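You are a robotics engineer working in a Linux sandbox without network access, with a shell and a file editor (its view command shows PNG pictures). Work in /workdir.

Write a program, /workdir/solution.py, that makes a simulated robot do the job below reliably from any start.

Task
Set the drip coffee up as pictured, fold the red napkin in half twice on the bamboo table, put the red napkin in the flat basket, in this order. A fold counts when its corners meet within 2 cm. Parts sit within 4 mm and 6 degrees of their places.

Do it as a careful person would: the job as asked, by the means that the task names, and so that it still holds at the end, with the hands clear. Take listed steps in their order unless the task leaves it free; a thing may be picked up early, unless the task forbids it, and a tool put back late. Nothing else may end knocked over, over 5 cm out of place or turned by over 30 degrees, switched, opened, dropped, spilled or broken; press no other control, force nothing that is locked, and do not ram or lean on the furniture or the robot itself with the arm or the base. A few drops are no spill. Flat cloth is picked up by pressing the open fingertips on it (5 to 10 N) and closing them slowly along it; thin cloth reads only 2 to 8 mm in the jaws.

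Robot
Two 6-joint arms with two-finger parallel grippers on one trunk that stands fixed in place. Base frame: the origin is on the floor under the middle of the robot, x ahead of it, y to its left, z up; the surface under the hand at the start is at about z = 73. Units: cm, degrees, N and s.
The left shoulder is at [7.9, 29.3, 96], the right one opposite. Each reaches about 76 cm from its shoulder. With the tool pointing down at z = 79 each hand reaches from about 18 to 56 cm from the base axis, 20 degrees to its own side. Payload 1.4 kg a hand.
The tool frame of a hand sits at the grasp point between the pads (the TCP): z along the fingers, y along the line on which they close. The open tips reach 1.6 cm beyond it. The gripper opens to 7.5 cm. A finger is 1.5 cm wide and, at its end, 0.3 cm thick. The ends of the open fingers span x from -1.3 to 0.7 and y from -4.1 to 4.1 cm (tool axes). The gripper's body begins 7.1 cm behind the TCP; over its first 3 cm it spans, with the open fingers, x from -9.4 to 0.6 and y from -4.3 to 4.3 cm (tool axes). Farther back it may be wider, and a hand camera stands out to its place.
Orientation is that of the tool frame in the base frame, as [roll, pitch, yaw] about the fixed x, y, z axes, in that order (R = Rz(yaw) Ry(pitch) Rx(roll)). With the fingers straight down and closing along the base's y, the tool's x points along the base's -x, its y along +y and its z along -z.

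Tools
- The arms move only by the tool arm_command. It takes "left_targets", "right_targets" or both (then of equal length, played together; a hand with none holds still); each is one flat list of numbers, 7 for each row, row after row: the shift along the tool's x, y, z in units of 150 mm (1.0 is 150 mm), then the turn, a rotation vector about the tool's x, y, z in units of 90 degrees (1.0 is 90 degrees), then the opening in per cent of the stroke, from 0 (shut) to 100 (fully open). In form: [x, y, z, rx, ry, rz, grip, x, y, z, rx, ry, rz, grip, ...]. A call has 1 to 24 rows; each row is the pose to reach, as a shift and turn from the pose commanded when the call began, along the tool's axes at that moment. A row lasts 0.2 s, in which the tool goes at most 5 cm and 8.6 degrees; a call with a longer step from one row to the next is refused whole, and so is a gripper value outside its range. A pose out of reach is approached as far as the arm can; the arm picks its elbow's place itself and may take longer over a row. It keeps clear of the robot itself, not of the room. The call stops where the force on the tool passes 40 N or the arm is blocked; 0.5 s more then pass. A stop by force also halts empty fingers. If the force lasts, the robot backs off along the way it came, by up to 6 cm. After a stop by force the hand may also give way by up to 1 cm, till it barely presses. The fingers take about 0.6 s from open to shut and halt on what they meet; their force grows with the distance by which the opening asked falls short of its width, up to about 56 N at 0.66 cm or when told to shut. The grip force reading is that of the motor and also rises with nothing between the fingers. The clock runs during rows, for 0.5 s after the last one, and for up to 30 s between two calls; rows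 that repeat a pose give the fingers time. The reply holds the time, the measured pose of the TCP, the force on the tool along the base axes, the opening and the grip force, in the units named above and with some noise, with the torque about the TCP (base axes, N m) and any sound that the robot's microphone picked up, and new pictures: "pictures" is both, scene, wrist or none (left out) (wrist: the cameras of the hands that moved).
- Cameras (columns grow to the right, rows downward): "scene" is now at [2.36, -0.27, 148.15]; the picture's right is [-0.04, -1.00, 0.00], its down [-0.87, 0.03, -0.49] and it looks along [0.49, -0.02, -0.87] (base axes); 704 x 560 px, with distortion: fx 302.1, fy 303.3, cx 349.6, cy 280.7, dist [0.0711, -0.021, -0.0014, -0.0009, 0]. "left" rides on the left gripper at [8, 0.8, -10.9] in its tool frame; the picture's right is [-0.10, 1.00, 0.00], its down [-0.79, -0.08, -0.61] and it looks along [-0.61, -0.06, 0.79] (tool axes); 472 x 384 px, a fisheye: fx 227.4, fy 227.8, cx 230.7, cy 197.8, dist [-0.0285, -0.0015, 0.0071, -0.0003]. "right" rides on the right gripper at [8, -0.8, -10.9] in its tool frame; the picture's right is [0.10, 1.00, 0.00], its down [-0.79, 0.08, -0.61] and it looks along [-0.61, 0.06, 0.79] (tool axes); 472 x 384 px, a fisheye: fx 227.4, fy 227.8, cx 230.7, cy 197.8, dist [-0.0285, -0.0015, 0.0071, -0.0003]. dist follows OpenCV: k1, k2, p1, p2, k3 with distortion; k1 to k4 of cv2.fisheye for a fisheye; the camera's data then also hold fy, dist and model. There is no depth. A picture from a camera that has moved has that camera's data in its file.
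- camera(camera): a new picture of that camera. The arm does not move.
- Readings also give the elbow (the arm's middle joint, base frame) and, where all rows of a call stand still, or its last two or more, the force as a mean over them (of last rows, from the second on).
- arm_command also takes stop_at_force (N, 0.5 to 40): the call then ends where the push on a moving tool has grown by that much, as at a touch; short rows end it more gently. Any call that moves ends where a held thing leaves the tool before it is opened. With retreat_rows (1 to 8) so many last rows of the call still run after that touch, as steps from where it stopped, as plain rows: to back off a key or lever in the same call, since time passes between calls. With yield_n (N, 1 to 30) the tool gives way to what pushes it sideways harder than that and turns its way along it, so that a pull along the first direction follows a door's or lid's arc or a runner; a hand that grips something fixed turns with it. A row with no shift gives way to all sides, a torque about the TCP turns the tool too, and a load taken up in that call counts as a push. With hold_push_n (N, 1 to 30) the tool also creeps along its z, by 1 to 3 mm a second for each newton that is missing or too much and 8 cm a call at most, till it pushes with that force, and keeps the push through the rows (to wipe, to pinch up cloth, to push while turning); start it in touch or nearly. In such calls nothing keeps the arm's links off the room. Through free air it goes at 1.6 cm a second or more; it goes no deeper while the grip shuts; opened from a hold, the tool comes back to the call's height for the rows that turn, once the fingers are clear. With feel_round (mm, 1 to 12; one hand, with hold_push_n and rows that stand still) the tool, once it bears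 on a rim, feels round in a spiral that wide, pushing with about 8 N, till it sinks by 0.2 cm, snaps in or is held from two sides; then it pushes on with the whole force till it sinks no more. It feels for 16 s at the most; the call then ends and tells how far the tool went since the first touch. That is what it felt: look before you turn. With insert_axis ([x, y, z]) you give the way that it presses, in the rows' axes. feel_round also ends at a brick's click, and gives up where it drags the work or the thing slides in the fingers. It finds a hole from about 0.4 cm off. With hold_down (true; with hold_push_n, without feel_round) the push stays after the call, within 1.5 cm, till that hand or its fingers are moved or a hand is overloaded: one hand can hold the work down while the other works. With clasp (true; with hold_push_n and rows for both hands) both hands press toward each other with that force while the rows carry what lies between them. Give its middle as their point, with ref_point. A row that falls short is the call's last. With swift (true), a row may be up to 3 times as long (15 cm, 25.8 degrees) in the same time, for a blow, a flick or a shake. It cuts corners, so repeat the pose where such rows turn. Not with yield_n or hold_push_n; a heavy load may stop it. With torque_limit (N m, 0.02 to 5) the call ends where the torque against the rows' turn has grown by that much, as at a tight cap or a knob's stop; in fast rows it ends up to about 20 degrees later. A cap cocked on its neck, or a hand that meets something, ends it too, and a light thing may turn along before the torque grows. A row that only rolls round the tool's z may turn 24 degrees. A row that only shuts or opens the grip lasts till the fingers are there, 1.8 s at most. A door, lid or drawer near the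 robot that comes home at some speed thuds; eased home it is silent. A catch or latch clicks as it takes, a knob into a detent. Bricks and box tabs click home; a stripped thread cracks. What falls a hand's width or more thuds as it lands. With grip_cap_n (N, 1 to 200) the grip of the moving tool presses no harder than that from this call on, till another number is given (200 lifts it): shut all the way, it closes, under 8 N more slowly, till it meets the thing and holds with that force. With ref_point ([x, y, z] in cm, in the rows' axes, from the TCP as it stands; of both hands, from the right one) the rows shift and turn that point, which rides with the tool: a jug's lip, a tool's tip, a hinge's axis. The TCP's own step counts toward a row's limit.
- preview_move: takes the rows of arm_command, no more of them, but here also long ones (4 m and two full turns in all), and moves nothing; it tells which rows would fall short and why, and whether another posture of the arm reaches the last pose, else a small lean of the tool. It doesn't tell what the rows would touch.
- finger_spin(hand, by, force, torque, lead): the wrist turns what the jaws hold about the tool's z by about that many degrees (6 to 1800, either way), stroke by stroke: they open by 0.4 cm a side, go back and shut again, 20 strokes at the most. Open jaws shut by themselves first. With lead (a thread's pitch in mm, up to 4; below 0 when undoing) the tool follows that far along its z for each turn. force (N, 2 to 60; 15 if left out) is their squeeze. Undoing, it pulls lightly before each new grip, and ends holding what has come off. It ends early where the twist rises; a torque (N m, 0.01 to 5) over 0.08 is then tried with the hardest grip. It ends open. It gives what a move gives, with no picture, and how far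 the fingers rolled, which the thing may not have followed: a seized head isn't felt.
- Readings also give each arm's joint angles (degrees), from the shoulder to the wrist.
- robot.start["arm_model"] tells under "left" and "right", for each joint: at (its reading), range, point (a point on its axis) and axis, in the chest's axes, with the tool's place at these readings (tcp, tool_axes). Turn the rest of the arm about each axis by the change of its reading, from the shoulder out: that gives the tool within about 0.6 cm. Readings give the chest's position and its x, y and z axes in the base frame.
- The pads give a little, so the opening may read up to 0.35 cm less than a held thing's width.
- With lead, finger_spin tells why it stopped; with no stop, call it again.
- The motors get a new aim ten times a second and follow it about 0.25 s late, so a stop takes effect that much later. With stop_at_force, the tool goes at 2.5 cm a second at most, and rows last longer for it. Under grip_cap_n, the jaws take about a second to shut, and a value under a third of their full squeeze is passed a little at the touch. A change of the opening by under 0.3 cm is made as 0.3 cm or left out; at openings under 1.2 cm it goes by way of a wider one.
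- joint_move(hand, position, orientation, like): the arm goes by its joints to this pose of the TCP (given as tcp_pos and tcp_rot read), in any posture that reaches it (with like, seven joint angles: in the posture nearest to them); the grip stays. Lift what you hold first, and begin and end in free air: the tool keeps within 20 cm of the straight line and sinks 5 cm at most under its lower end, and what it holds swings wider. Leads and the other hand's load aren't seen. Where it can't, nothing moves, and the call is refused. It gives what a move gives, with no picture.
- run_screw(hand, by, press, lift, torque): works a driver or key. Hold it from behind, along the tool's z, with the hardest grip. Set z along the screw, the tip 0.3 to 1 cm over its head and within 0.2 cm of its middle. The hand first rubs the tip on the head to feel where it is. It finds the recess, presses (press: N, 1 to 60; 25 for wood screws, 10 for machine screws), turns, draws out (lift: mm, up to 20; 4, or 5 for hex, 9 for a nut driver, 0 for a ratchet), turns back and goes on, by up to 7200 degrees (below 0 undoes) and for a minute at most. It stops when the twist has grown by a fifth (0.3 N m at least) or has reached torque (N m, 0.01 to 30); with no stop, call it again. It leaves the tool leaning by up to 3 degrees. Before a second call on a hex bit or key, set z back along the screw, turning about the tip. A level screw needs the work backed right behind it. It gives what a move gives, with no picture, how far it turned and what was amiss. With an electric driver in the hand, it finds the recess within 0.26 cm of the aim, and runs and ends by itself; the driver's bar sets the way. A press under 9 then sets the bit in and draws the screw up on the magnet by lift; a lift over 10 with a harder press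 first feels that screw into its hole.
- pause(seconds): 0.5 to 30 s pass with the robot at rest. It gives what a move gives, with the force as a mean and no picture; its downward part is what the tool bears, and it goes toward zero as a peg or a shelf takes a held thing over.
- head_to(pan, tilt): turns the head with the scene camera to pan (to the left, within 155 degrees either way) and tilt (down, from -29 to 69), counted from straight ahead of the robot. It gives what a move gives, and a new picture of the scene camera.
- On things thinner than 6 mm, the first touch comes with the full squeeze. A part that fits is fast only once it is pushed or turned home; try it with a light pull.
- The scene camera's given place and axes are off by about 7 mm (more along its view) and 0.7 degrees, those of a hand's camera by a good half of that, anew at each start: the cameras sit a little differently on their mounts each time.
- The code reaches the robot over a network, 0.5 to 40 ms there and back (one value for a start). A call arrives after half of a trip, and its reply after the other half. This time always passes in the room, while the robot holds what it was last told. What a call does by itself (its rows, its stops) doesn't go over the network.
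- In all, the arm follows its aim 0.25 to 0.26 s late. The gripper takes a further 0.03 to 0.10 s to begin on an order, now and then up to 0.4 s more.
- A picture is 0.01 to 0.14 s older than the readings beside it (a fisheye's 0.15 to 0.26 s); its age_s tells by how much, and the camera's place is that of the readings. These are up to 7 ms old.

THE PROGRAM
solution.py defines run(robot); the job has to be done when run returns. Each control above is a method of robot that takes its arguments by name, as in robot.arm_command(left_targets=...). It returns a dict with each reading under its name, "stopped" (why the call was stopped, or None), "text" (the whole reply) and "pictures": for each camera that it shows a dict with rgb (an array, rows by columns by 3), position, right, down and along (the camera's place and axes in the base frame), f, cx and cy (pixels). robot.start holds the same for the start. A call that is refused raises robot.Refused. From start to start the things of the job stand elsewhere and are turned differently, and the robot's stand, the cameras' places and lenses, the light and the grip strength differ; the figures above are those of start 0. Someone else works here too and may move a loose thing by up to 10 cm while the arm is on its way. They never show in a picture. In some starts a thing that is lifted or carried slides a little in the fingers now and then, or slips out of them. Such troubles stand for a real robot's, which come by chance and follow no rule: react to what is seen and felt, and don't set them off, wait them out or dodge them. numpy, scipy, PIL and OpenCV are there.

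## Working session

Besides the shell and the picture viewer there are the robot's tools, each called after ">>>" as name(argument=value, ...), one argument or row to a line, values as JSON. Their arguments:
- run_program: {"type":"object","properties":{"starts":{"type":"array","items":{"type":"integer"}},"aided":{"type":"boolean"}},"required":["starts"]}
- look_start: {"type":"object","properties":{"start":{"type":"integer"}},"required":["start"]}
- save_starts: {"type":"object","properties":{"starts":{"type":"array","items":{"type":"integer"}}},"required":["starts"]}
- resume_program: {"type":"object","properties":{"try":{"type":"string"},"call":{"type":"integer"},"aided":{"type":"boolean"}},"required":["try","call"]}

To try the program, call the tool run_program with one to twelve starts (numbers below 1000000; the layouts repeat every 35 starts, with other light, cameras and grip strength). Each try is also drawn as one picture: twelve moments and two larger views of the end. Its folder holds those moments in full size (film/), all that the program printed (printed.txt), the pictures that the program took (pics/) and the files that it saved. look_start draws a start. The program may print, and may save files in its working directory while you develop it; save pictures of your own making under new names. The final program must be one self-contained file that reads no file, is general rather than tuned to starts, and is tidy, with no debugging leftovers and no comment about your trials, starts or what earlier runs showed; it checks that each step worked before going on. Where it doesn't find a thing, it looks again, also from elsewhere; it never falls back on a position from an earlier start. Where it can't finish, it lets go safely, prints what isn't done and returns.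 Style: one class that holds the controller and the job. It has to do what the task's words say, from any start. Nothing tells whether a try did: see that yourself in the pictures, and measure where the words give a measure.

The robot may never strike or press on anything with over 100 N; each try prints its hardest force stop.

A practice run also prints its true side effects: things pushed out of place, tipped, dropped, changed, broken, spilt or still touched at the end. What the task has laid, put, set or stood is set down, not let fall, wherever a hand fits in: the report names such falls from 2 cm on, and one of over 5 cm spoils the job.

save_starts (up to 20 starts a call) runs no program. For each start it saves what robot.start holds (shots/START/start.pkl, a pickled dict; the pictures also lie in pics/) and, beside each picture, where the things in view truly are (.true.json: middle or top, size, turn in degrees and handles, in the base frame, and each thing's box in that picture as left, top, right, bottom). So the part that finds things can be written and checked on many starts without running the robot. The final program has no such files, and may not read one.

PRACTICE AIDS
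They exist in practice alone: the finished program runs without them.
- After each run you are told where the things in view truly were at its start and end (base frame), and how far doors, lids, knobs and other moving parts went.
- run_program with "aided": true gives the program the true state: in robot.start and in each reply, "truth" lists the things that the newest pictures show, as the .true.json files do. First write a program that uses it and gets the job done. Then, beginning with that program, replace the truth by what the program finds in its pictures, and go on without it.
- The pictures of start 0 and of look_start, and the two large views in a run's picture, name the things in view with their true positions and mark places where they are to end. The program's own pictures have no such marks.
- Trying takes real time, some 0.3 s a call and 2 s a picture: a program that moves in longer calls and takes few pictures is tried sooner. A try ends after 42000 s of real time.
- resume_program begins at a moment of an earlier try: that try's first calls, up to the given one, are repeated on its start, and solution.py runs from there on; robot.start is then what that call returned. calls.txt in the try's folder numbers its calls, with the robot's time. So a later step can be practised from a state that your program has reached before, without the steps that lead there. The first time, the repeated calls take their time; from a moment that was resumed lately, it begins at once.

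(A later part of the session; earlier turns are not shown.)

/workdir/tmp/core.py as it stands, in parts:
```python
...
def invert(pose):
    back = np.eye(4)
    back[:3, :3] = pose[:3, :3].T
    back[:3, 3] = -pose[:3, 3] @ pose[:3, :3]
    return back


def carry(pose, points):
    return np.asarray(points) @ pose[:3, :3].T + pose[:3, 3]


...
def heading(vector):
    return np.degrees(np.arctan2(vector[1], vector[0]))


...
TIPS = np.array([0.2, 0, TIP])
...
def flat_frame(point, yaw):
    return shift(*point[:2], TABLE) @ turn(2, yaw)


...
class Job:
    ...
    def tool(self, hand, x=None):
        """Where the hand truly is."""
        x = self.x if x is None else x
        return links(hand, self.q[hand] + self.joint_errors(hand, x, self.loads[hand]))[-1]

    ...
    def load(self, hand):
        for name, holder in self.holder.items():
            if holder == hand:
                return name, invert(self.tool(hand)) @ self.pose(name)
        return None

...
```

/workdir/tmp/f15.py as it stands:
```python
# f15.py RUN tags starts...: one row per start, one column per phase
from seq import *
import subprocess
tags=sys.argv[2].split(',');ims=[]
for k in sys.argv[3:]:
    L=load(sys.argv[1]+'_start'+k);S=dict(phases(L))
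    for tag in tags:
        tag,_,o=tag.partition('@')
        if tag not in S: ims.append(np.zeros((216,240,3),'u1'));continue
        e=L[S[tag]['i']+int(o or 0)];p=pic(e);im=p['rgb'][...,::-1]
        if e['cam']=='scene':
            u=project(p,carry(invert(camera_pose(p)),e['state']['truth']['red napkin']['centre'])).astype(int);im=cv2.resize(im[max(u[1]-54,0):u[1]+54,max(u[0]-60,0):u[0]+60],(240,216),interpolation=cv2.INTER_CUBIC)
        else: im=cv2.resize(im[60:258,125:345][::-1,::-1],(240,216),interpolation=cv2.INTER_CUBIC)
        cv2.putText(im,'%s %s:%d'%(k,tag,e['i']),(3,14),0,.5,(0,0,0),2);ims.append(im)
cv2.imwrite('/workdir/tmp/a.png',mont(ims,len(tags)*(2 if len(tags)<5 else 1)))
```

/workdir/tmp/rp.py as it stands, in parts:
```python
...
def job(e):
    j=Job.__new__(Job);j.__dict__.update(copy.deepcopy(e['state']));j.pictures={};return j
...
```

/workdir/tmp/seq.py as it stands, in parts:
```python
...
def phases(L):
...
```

View /workdir/tmp/a.png

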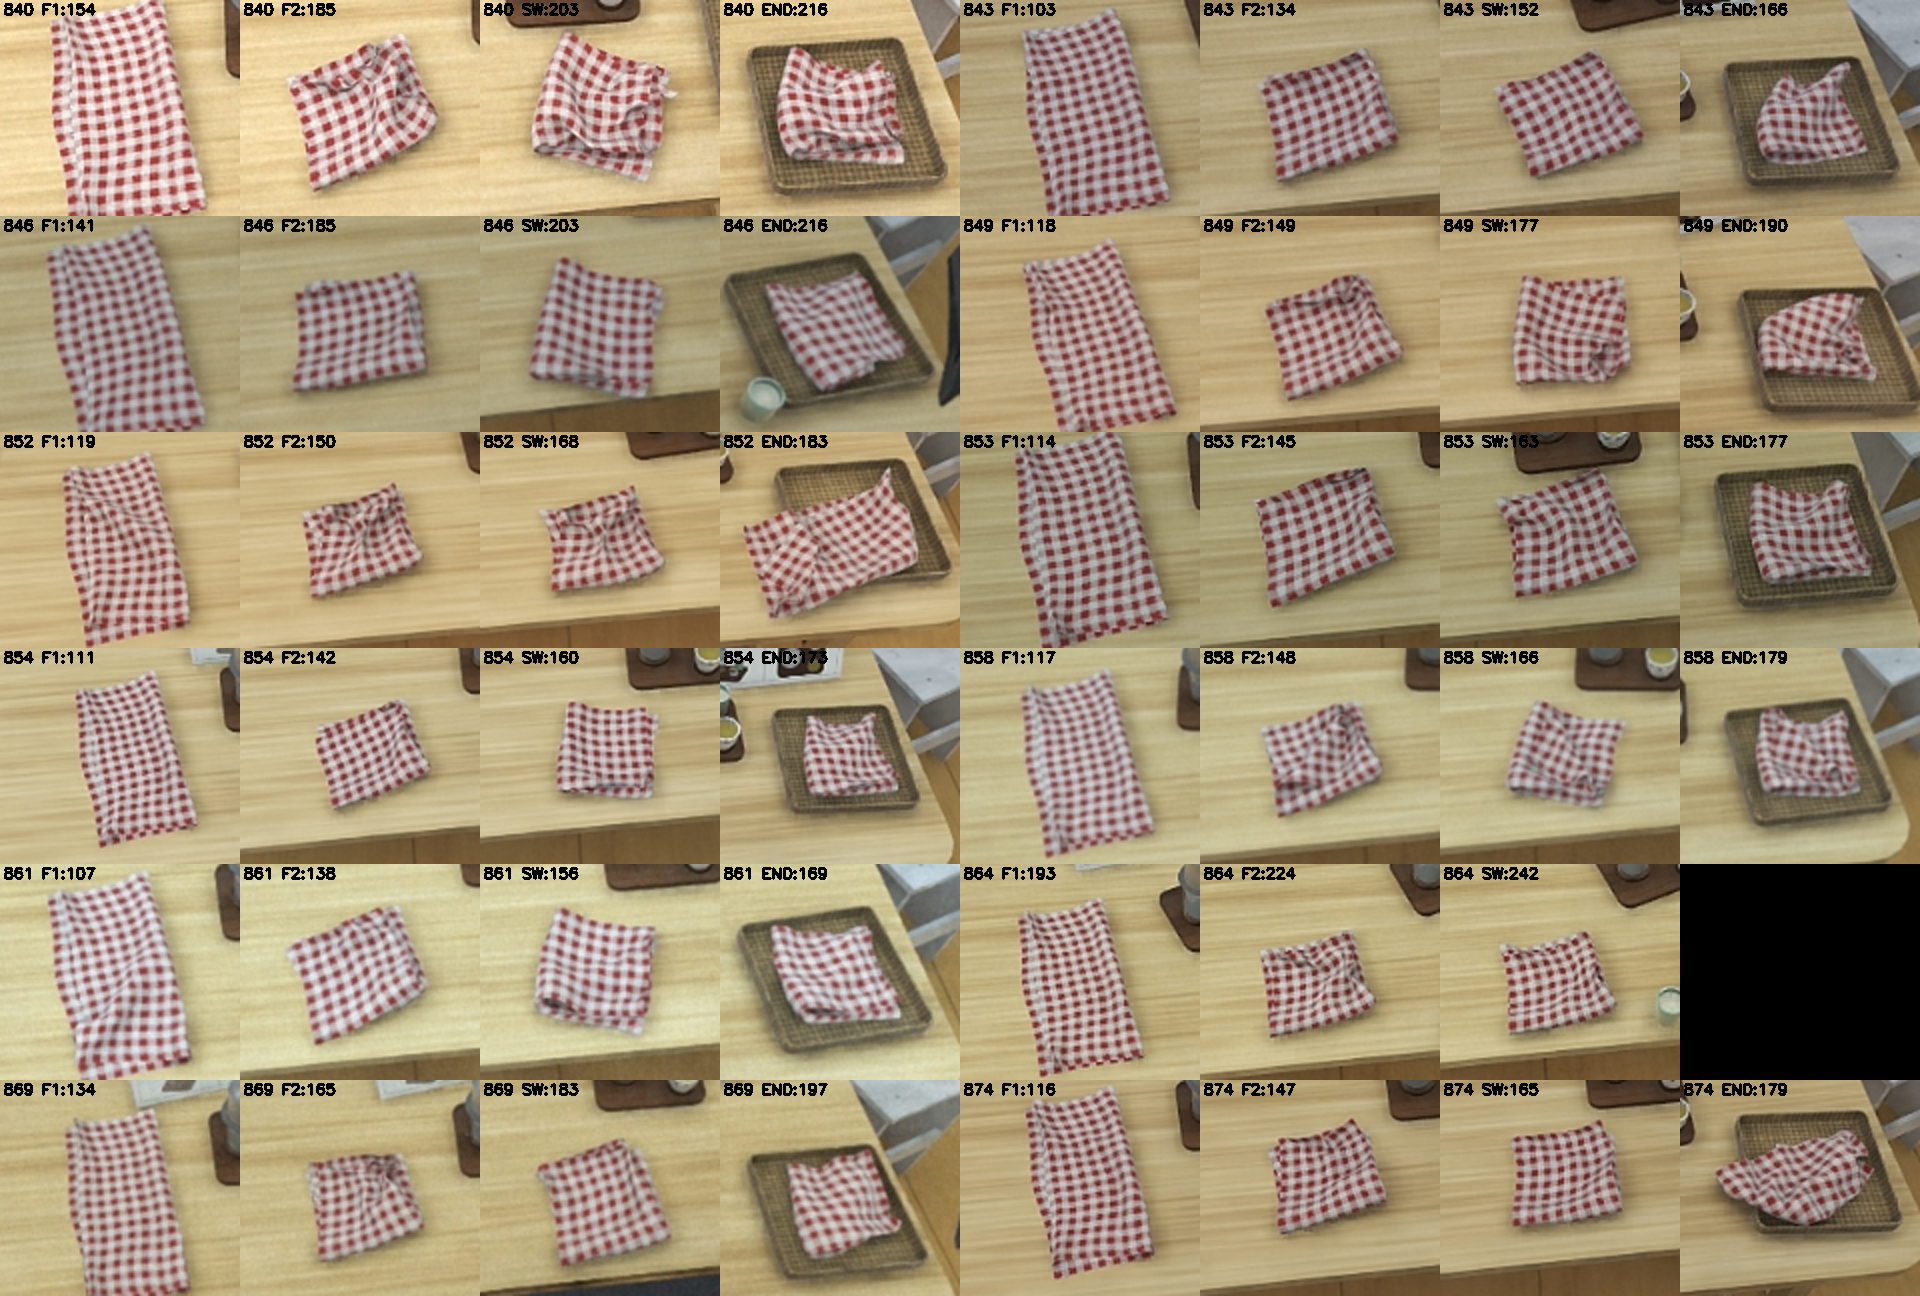

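```bash
cd /workdir/tmp; python3 f15.py 042 cap@-2,cap@-1,cap,cal@-1,cal,cal@1,cal@2,END 840 843 846 853 854 861; python3 - <<'E'
from seq import *
for k in (840,843,846,849,853,854,861,869):
    L=load('042_start%d'%k);S=dict(phases(L));print(k)
    for tag,o in(('cap',-2),('cap',-1),('cap',0),('cal',0),('cal',1),('END',0)):
        e=L[S[tag]['i']+o];j=job(e);T=j.tool('right') if tag!='END' else T;F=flat_frame(carry(T,TIPS),heading(-T[:2,0]));C=carry(invert(F),np.array(e['state']['truth']['red napkin']['own_corners']))
        print('  %s%+d z%.1f g%.2f'%(tag,o,carry(T,TIPS)[2]-73,e['state']['reading']['right_finger_gap']),' | '.join('%4.1f,%4.1f,%4.1f'%tuple(C[i]) for i in(3,0,1,2)))
E
```

```text
840
  cap-2 z-0.2 g7.37  2.9, 1.6, 0.1 |  1.8,-1.5, 0.9 |  1.6, 2.0, 0.5 |  1.6, 2.7, 0.5
  cap-1 z-0.1 g0.29  1.7, 1.0, 0.5 |  1.8, 0.9, 0.9 |  0.7, 0.9, 1.0 |  1.7, 1.0, 1.0
  cap+0 z1.0 g0.29  1.7, 1.0, 1.5 |  1.8, 0.9, 1.9 |  0.7, 0.9, 2.1 |  1.8, 1.1, 2.0
  cal+0 z2.4 g0.29  2.1, 1.3, 3.2 |  2.2, 1.2, 3.5 |  1.1, 1.3, 3.6 |  2.1, 1.3, 3.6
  cal+1 z2.4 g4.00  2.4,-1.4, 0.5 |  2.1,-0.4, 1.2 |  1.3, 0.8, 2.1 |  2.0, 0.6, 1.3
  END+0 z2.4 g4.00  2.4,-1.4, 0.5 |  2.1,-0.4, 1.2 |  1.3, 0.8, 2.1 |  2.0, 0.6, 1.3
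843
  cap-2 z-0.2 g7.40  2.9,-0.5, 0.1 |  4.0,-0.3, 0.1 |  3.3,-0.9, 0.4 |  2.9, 0.8, 0.2
  cap-1 z-0.2 g0.37  2.1,-0.0, 0.5 |  3.4,-0.1, 1.4 |  2.3,-0.2, 1.4 |  2.8, 0.0, 2.2
  cap+0 z-0.0 g0.37  2.1,-0.1, 0.5 |  3.4,-0.1, 1.4 |  2.3,-0.2, 1.4 |  2.9, 0.0, 2.2
  cal+0 z2.6 g0.33  1.4, 1.3, 3.5 |  2.5, 1.4, 4.5 |  1.4, 1.2, 4.4 |  1.9, 1.4, 5.2
  cal+1 z2.1 g4.00  0.8, 1.9, 1.3 |  3.2, 1.5, 2.5 |  1.8, 1.3, 2.6 |  2.4, 1.8, 3.5
  END+0 z2.1 g4.00  0.8, 1.9, 1.3 |  3.2, 1.5, 2.5 |  1.8, 1.3, 2.6 |  2.4, 1.8, 3.5
846
  cap-2 z-0.1 g7.45  2.7,-2.6, 0.1 |  2.8,-1.3, 0.5 |  2.4, 0.2, 0.1 |  2.8,-0.3, 0.1
  cap-1 z-0.1 g0.34  1.7,-1.1, 0.1 |  2.2,-1.0, 1.5 |  1.6,-1.0, 0.8 |  2.4,-0.8, 1.6
  cap+0 z1.2 g0.34  1.8,-1.2, 1.2 |  2.2,-1.0, 2.8 |  1.7,-1.0, 2.0 |  2.5,-0.8, 2.8
  cal+0 z2.6 g0.34 -0.0,-0.7, 1.5 |  1.4,-1.3, 4.4 |  0.8,-1.3, 3.5 |  1.6,-1.2, 4.4
  cal+1 z2.0 g4.00 -0.3,-1.0, 0.5 |  1.7,-1.4, 1.4 |  1.2,-1.2, 1.2 |  1.6,-2.4, 2.2
  END+0 z2.0 g4.00 -0.4,-0.7, 0.5 |  1.8,-1.6, 0.6 |  1.5,-1.1, 0.5 |  2.0,-2.1, 0.9
849
  cap-2 z-0.0 g7.44  2.8, 1.7, 0.3 |  2.4, 0.8, 0.8 |  0.4,-1.7, 0.6 | -0.3,-2.1, 1.3
  cap-1 z-0.2 g0.32  0.8, 1.3, 0.0 |  1.4, 1.2, 1.9 |  0.1, 1.1, 0.9 | -0.6, 1.0, 1.5
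  cap+0 z0.4 g0.32  0.8, 1.2, 0.5 |  1.5, 1.3, 2.5 |  0.2, 1.1, 1.4 | -0.5, 1.0, 2.0
  cal+0 z2.5 g0.32  1.5, 2.5, 2.7 |  1.7, 2.5, 4.8 |  0.7, 2.3, 3.4 | -0.1, 2.2, 3.9
  cal+1 z2.5 g3.96  2.0, 4.1, 0.6 |  2.9, 2.6, 2.9 |  1.5, 2.1, 2.2 |  0.9, 2.3, 3.4
  END+0 z2.5 g3.96  2.8, 4.8, 0.5 |  3.3, 3.0, 1.9 |  1.7, 2.4, 1.3 |  1.6, 2.8, 2.1
853
  cap-2 z-0.1 g7.37  3.3,-0.3, 0.2 |  3.6, 0.5, 0.5 |  2.1, 1.5, 0.4 |  2.2, 1.9, 0.5
  cap-1 z-0.2 g0.31  1.7, 0.7, 0.3 |  2.4, 0.9, 1.5 |  1.3, 0.7, 2.1 |  1.0, 0.7, 1.6
  cap+0 z0.1 g0.31  1.8, 0.7, 0.5 |  2.4, 0.9, 1.7 |  1.3, 0.7, 2.3 |  1.0, 0.7, 1.8
  cal+0 z2.5 g0.31  0.9, 0.8, 2.7 |  1.6, 1.0, 3.9 |  0.5, 0.8, 4.7 |  0.3, 0.9, 4.1
  cal+1 z2.2 g3.98  1.7,-1.2, 0.5 |  1.8, 0.6, 1.7 |  0.6, 0.2, 2.1 |  0.8,-0.1, 2.2
  END+0 z2.2 g3.98  1.7,-1.2, 0.5 |  1.8, 0.6, 1.7 |  0.6, 0.2, 2.1 |  0.8,-0.2, 2.2
854
  cap-2 z-0.2 g7.43  1.9,-1.2, 0.1 |  2.3,-0.3, 0.4 |  1.7, 0.0, 0.4 |  1.5, 2.1, 0.7
  cap-1 z-0.2 g0.36  0.7, 0.7, 0.0 |  1.4, 0.8, 0.3 |  0.9, 0.7, 1.2 |  1.1, 0.9, 1.8
  cap+0 z0.0 g0.35  0.6, 0.7, 0.0 |  1.4, 0.8, 0.3 |  0.8, 0.7, 1.2 |  1.2, 0.8, 1.9
  cal+0 z2.2 g0.35  1.1, 1.8, 2.3 |  1.8, 1.8, 2.6 |  1.3, 1.6, 3.5 |  1.6, 1.7, 4.1
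  cal+1 z2.2 g3.98  1.2, 1.3, 0.5 |  1.8, 2.6, 0.5 |  1.8, 1.6, 1.6 |  2.5, 2.7, 2.3
  END+0 z2.2 g3.98  1.2, 1.3, 0.5 |  1.8, 2.6, 0.5 |  1.8, 1.6, 1.6 |  2.5, 2.7, 2.3
861
  cap-2 z-0.1 g7.38  1.6,-2.0, 0.1 |  2.3,-0.5, 0.3 |  2.9, 0.7, 0.1 |  2.6, 0.4, 0.6
  cap-1 z-0.1 g0.31  1.2,-0.8, 0.1 |  2.1,-0.8, 1.6 |  2.3,-0.7, 0.7 |  2.0,-0.6, 1.9
  cap+0 z0.6 g0.31  1.2,-0.7, 0.8 |  2.1,-0.7, 2.3 |  2.3,-0.6, 1.4 |  2.0,-0.7, 2.6
  cal+0 z2.6 g0.31  0.5,-1.1, 3.0 |  1.4,-1.1, 4.6 |  1.6,-1.0, 3.7 |  1.1,-1.0, 4.9
  cal+1 z2.2 g4.01  1.0,-3.6, 0.5 |  1.5,-2.0, 1.3 |  1.8,-1.5, 0.9 |  1.8,-1.6, 1.8
  END+0 z2.2 g4.01  1.1,-3.5, 0.5 |  1.6,-2.1, 1.2 |  1.8,-1.6, 0.8 |  1.8,-1.6, 1.7
869
  cap-2 z-0.0 g7.44 -0.4,-1.3, 0.2 |  2.2,-0.1, 0.3 |  2.2, 1.3, 0.1 |  2.0,-0.2, 1.2
  cap-1 z-0.0 g0.34 -1.4,-0.4, 0.0 |  1.5,-0.2, 0.5 |  1.1,-0.1, 0.0 |  1.1,-0.3, 4.0
  cap+0 z0.9 g0.34 -1.0,-0.7, 0.2 |  1.5,-0.3, 1.2 |  1.0,-0.1, 0.6 |  1.2,-0.3, 4.8
  cal+0 z2.5 g0.34 -0.1,-1.5, 1.8 |  2.2,-0.9, 3.1 |  1.6,-0.7, 2.1 |  1.6,-1.0, 6.8
  cal+1 z2.4 g4.03 -0.2,-0.2, 0.5 |  2.0,-1.4, 1.1 |  1.3,-0.4, 0.5 |  1.5,-0.2, 6.7
  END+0 z2.4 g4.03 -0.2,-0.3, 0.5 |  2.0,-1.7, 0.5 |  1.6, 0.0, 0.5 |  2.9,-0.6, 3.9
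```

View /workdir/tmp/a.png

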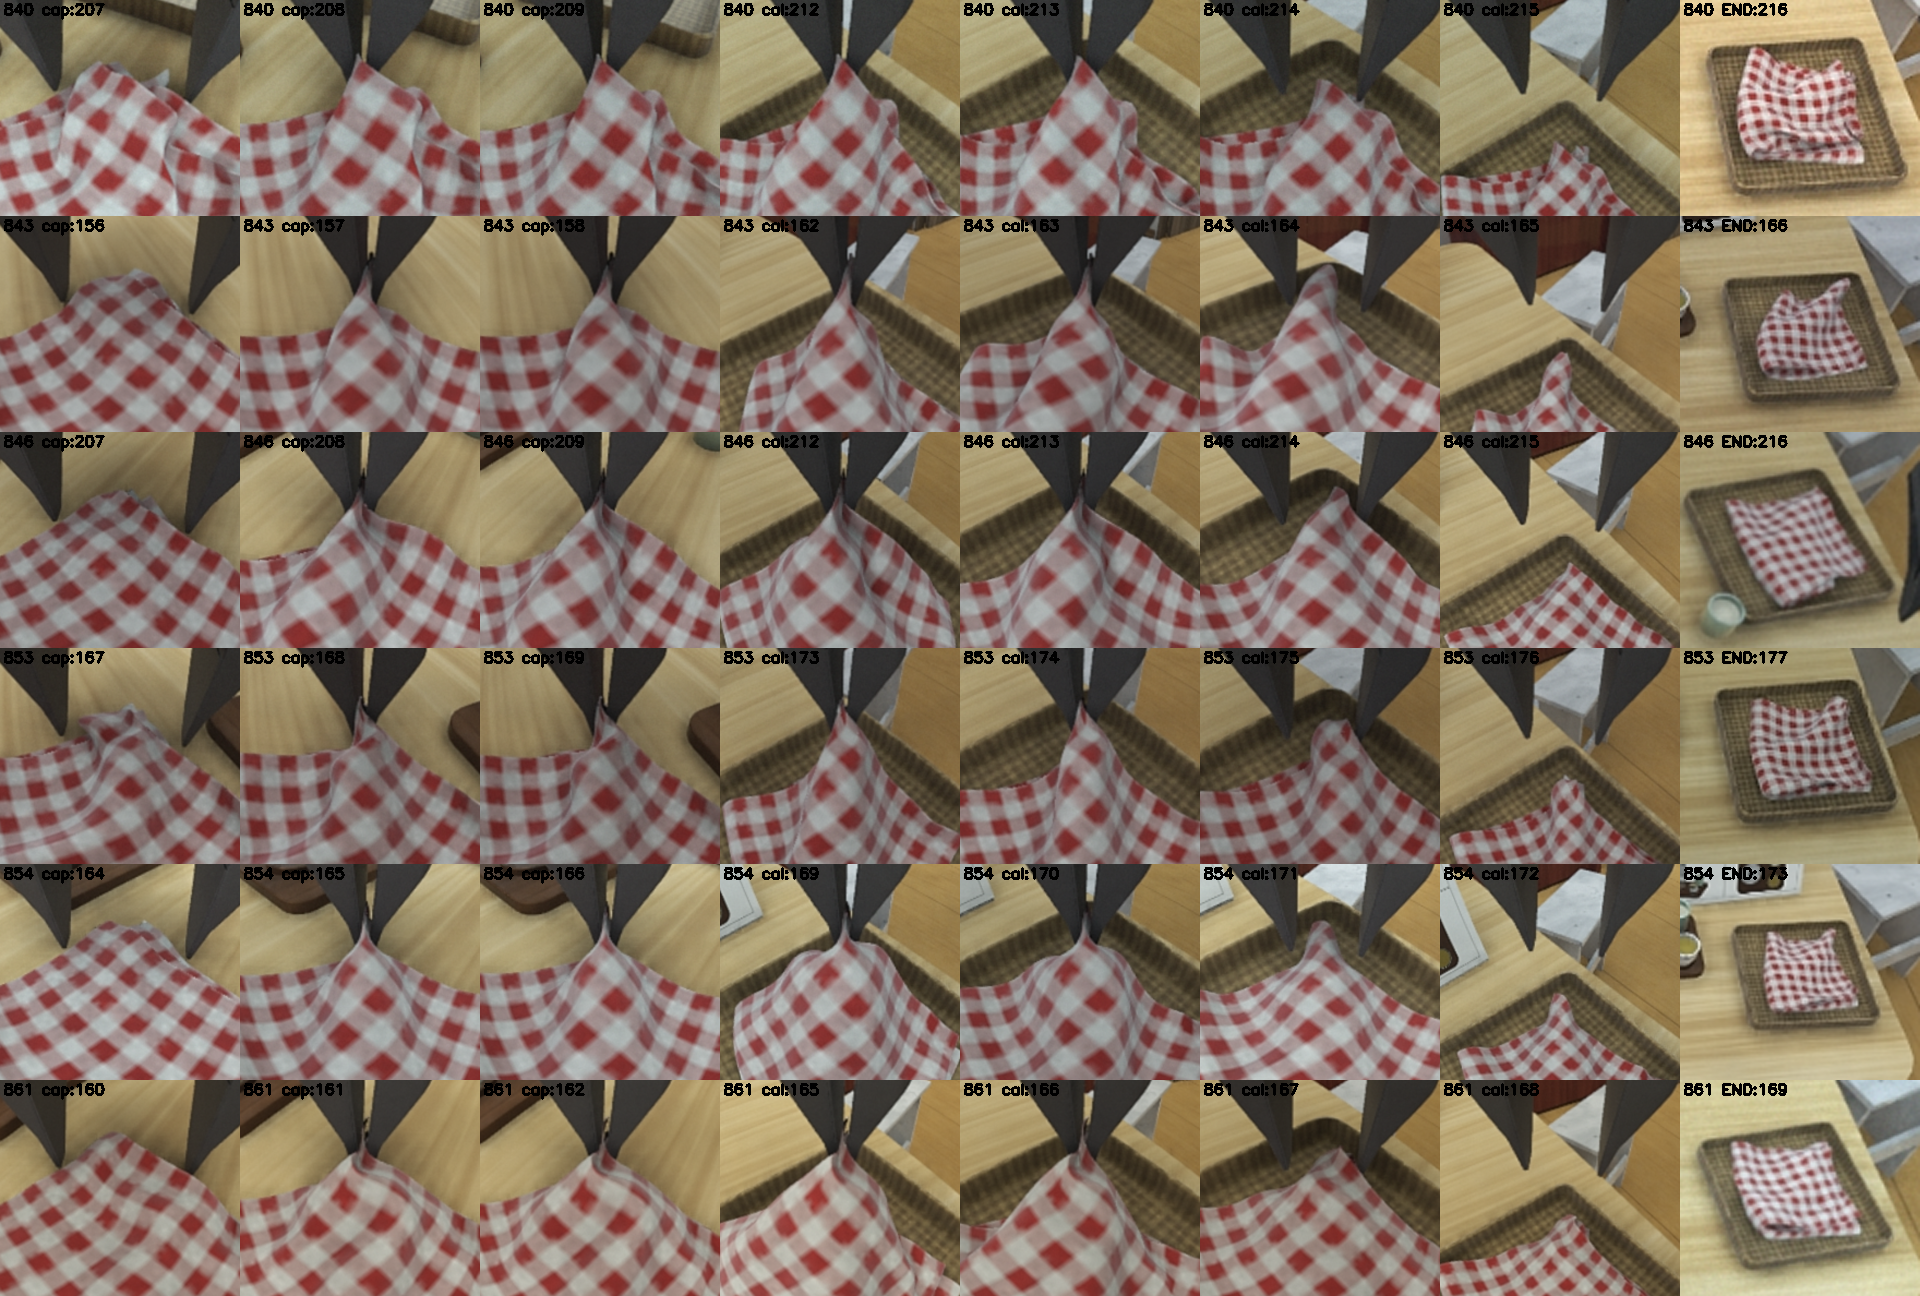

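```bash
cd /workdir/tmp; python3 f15.py 042 pinl@-2,pinl,opnl@-1,opnl,pre@-2,pre@-1,pre,pre@1 840 843 849 854 858 864
```

```text
(no output)
```

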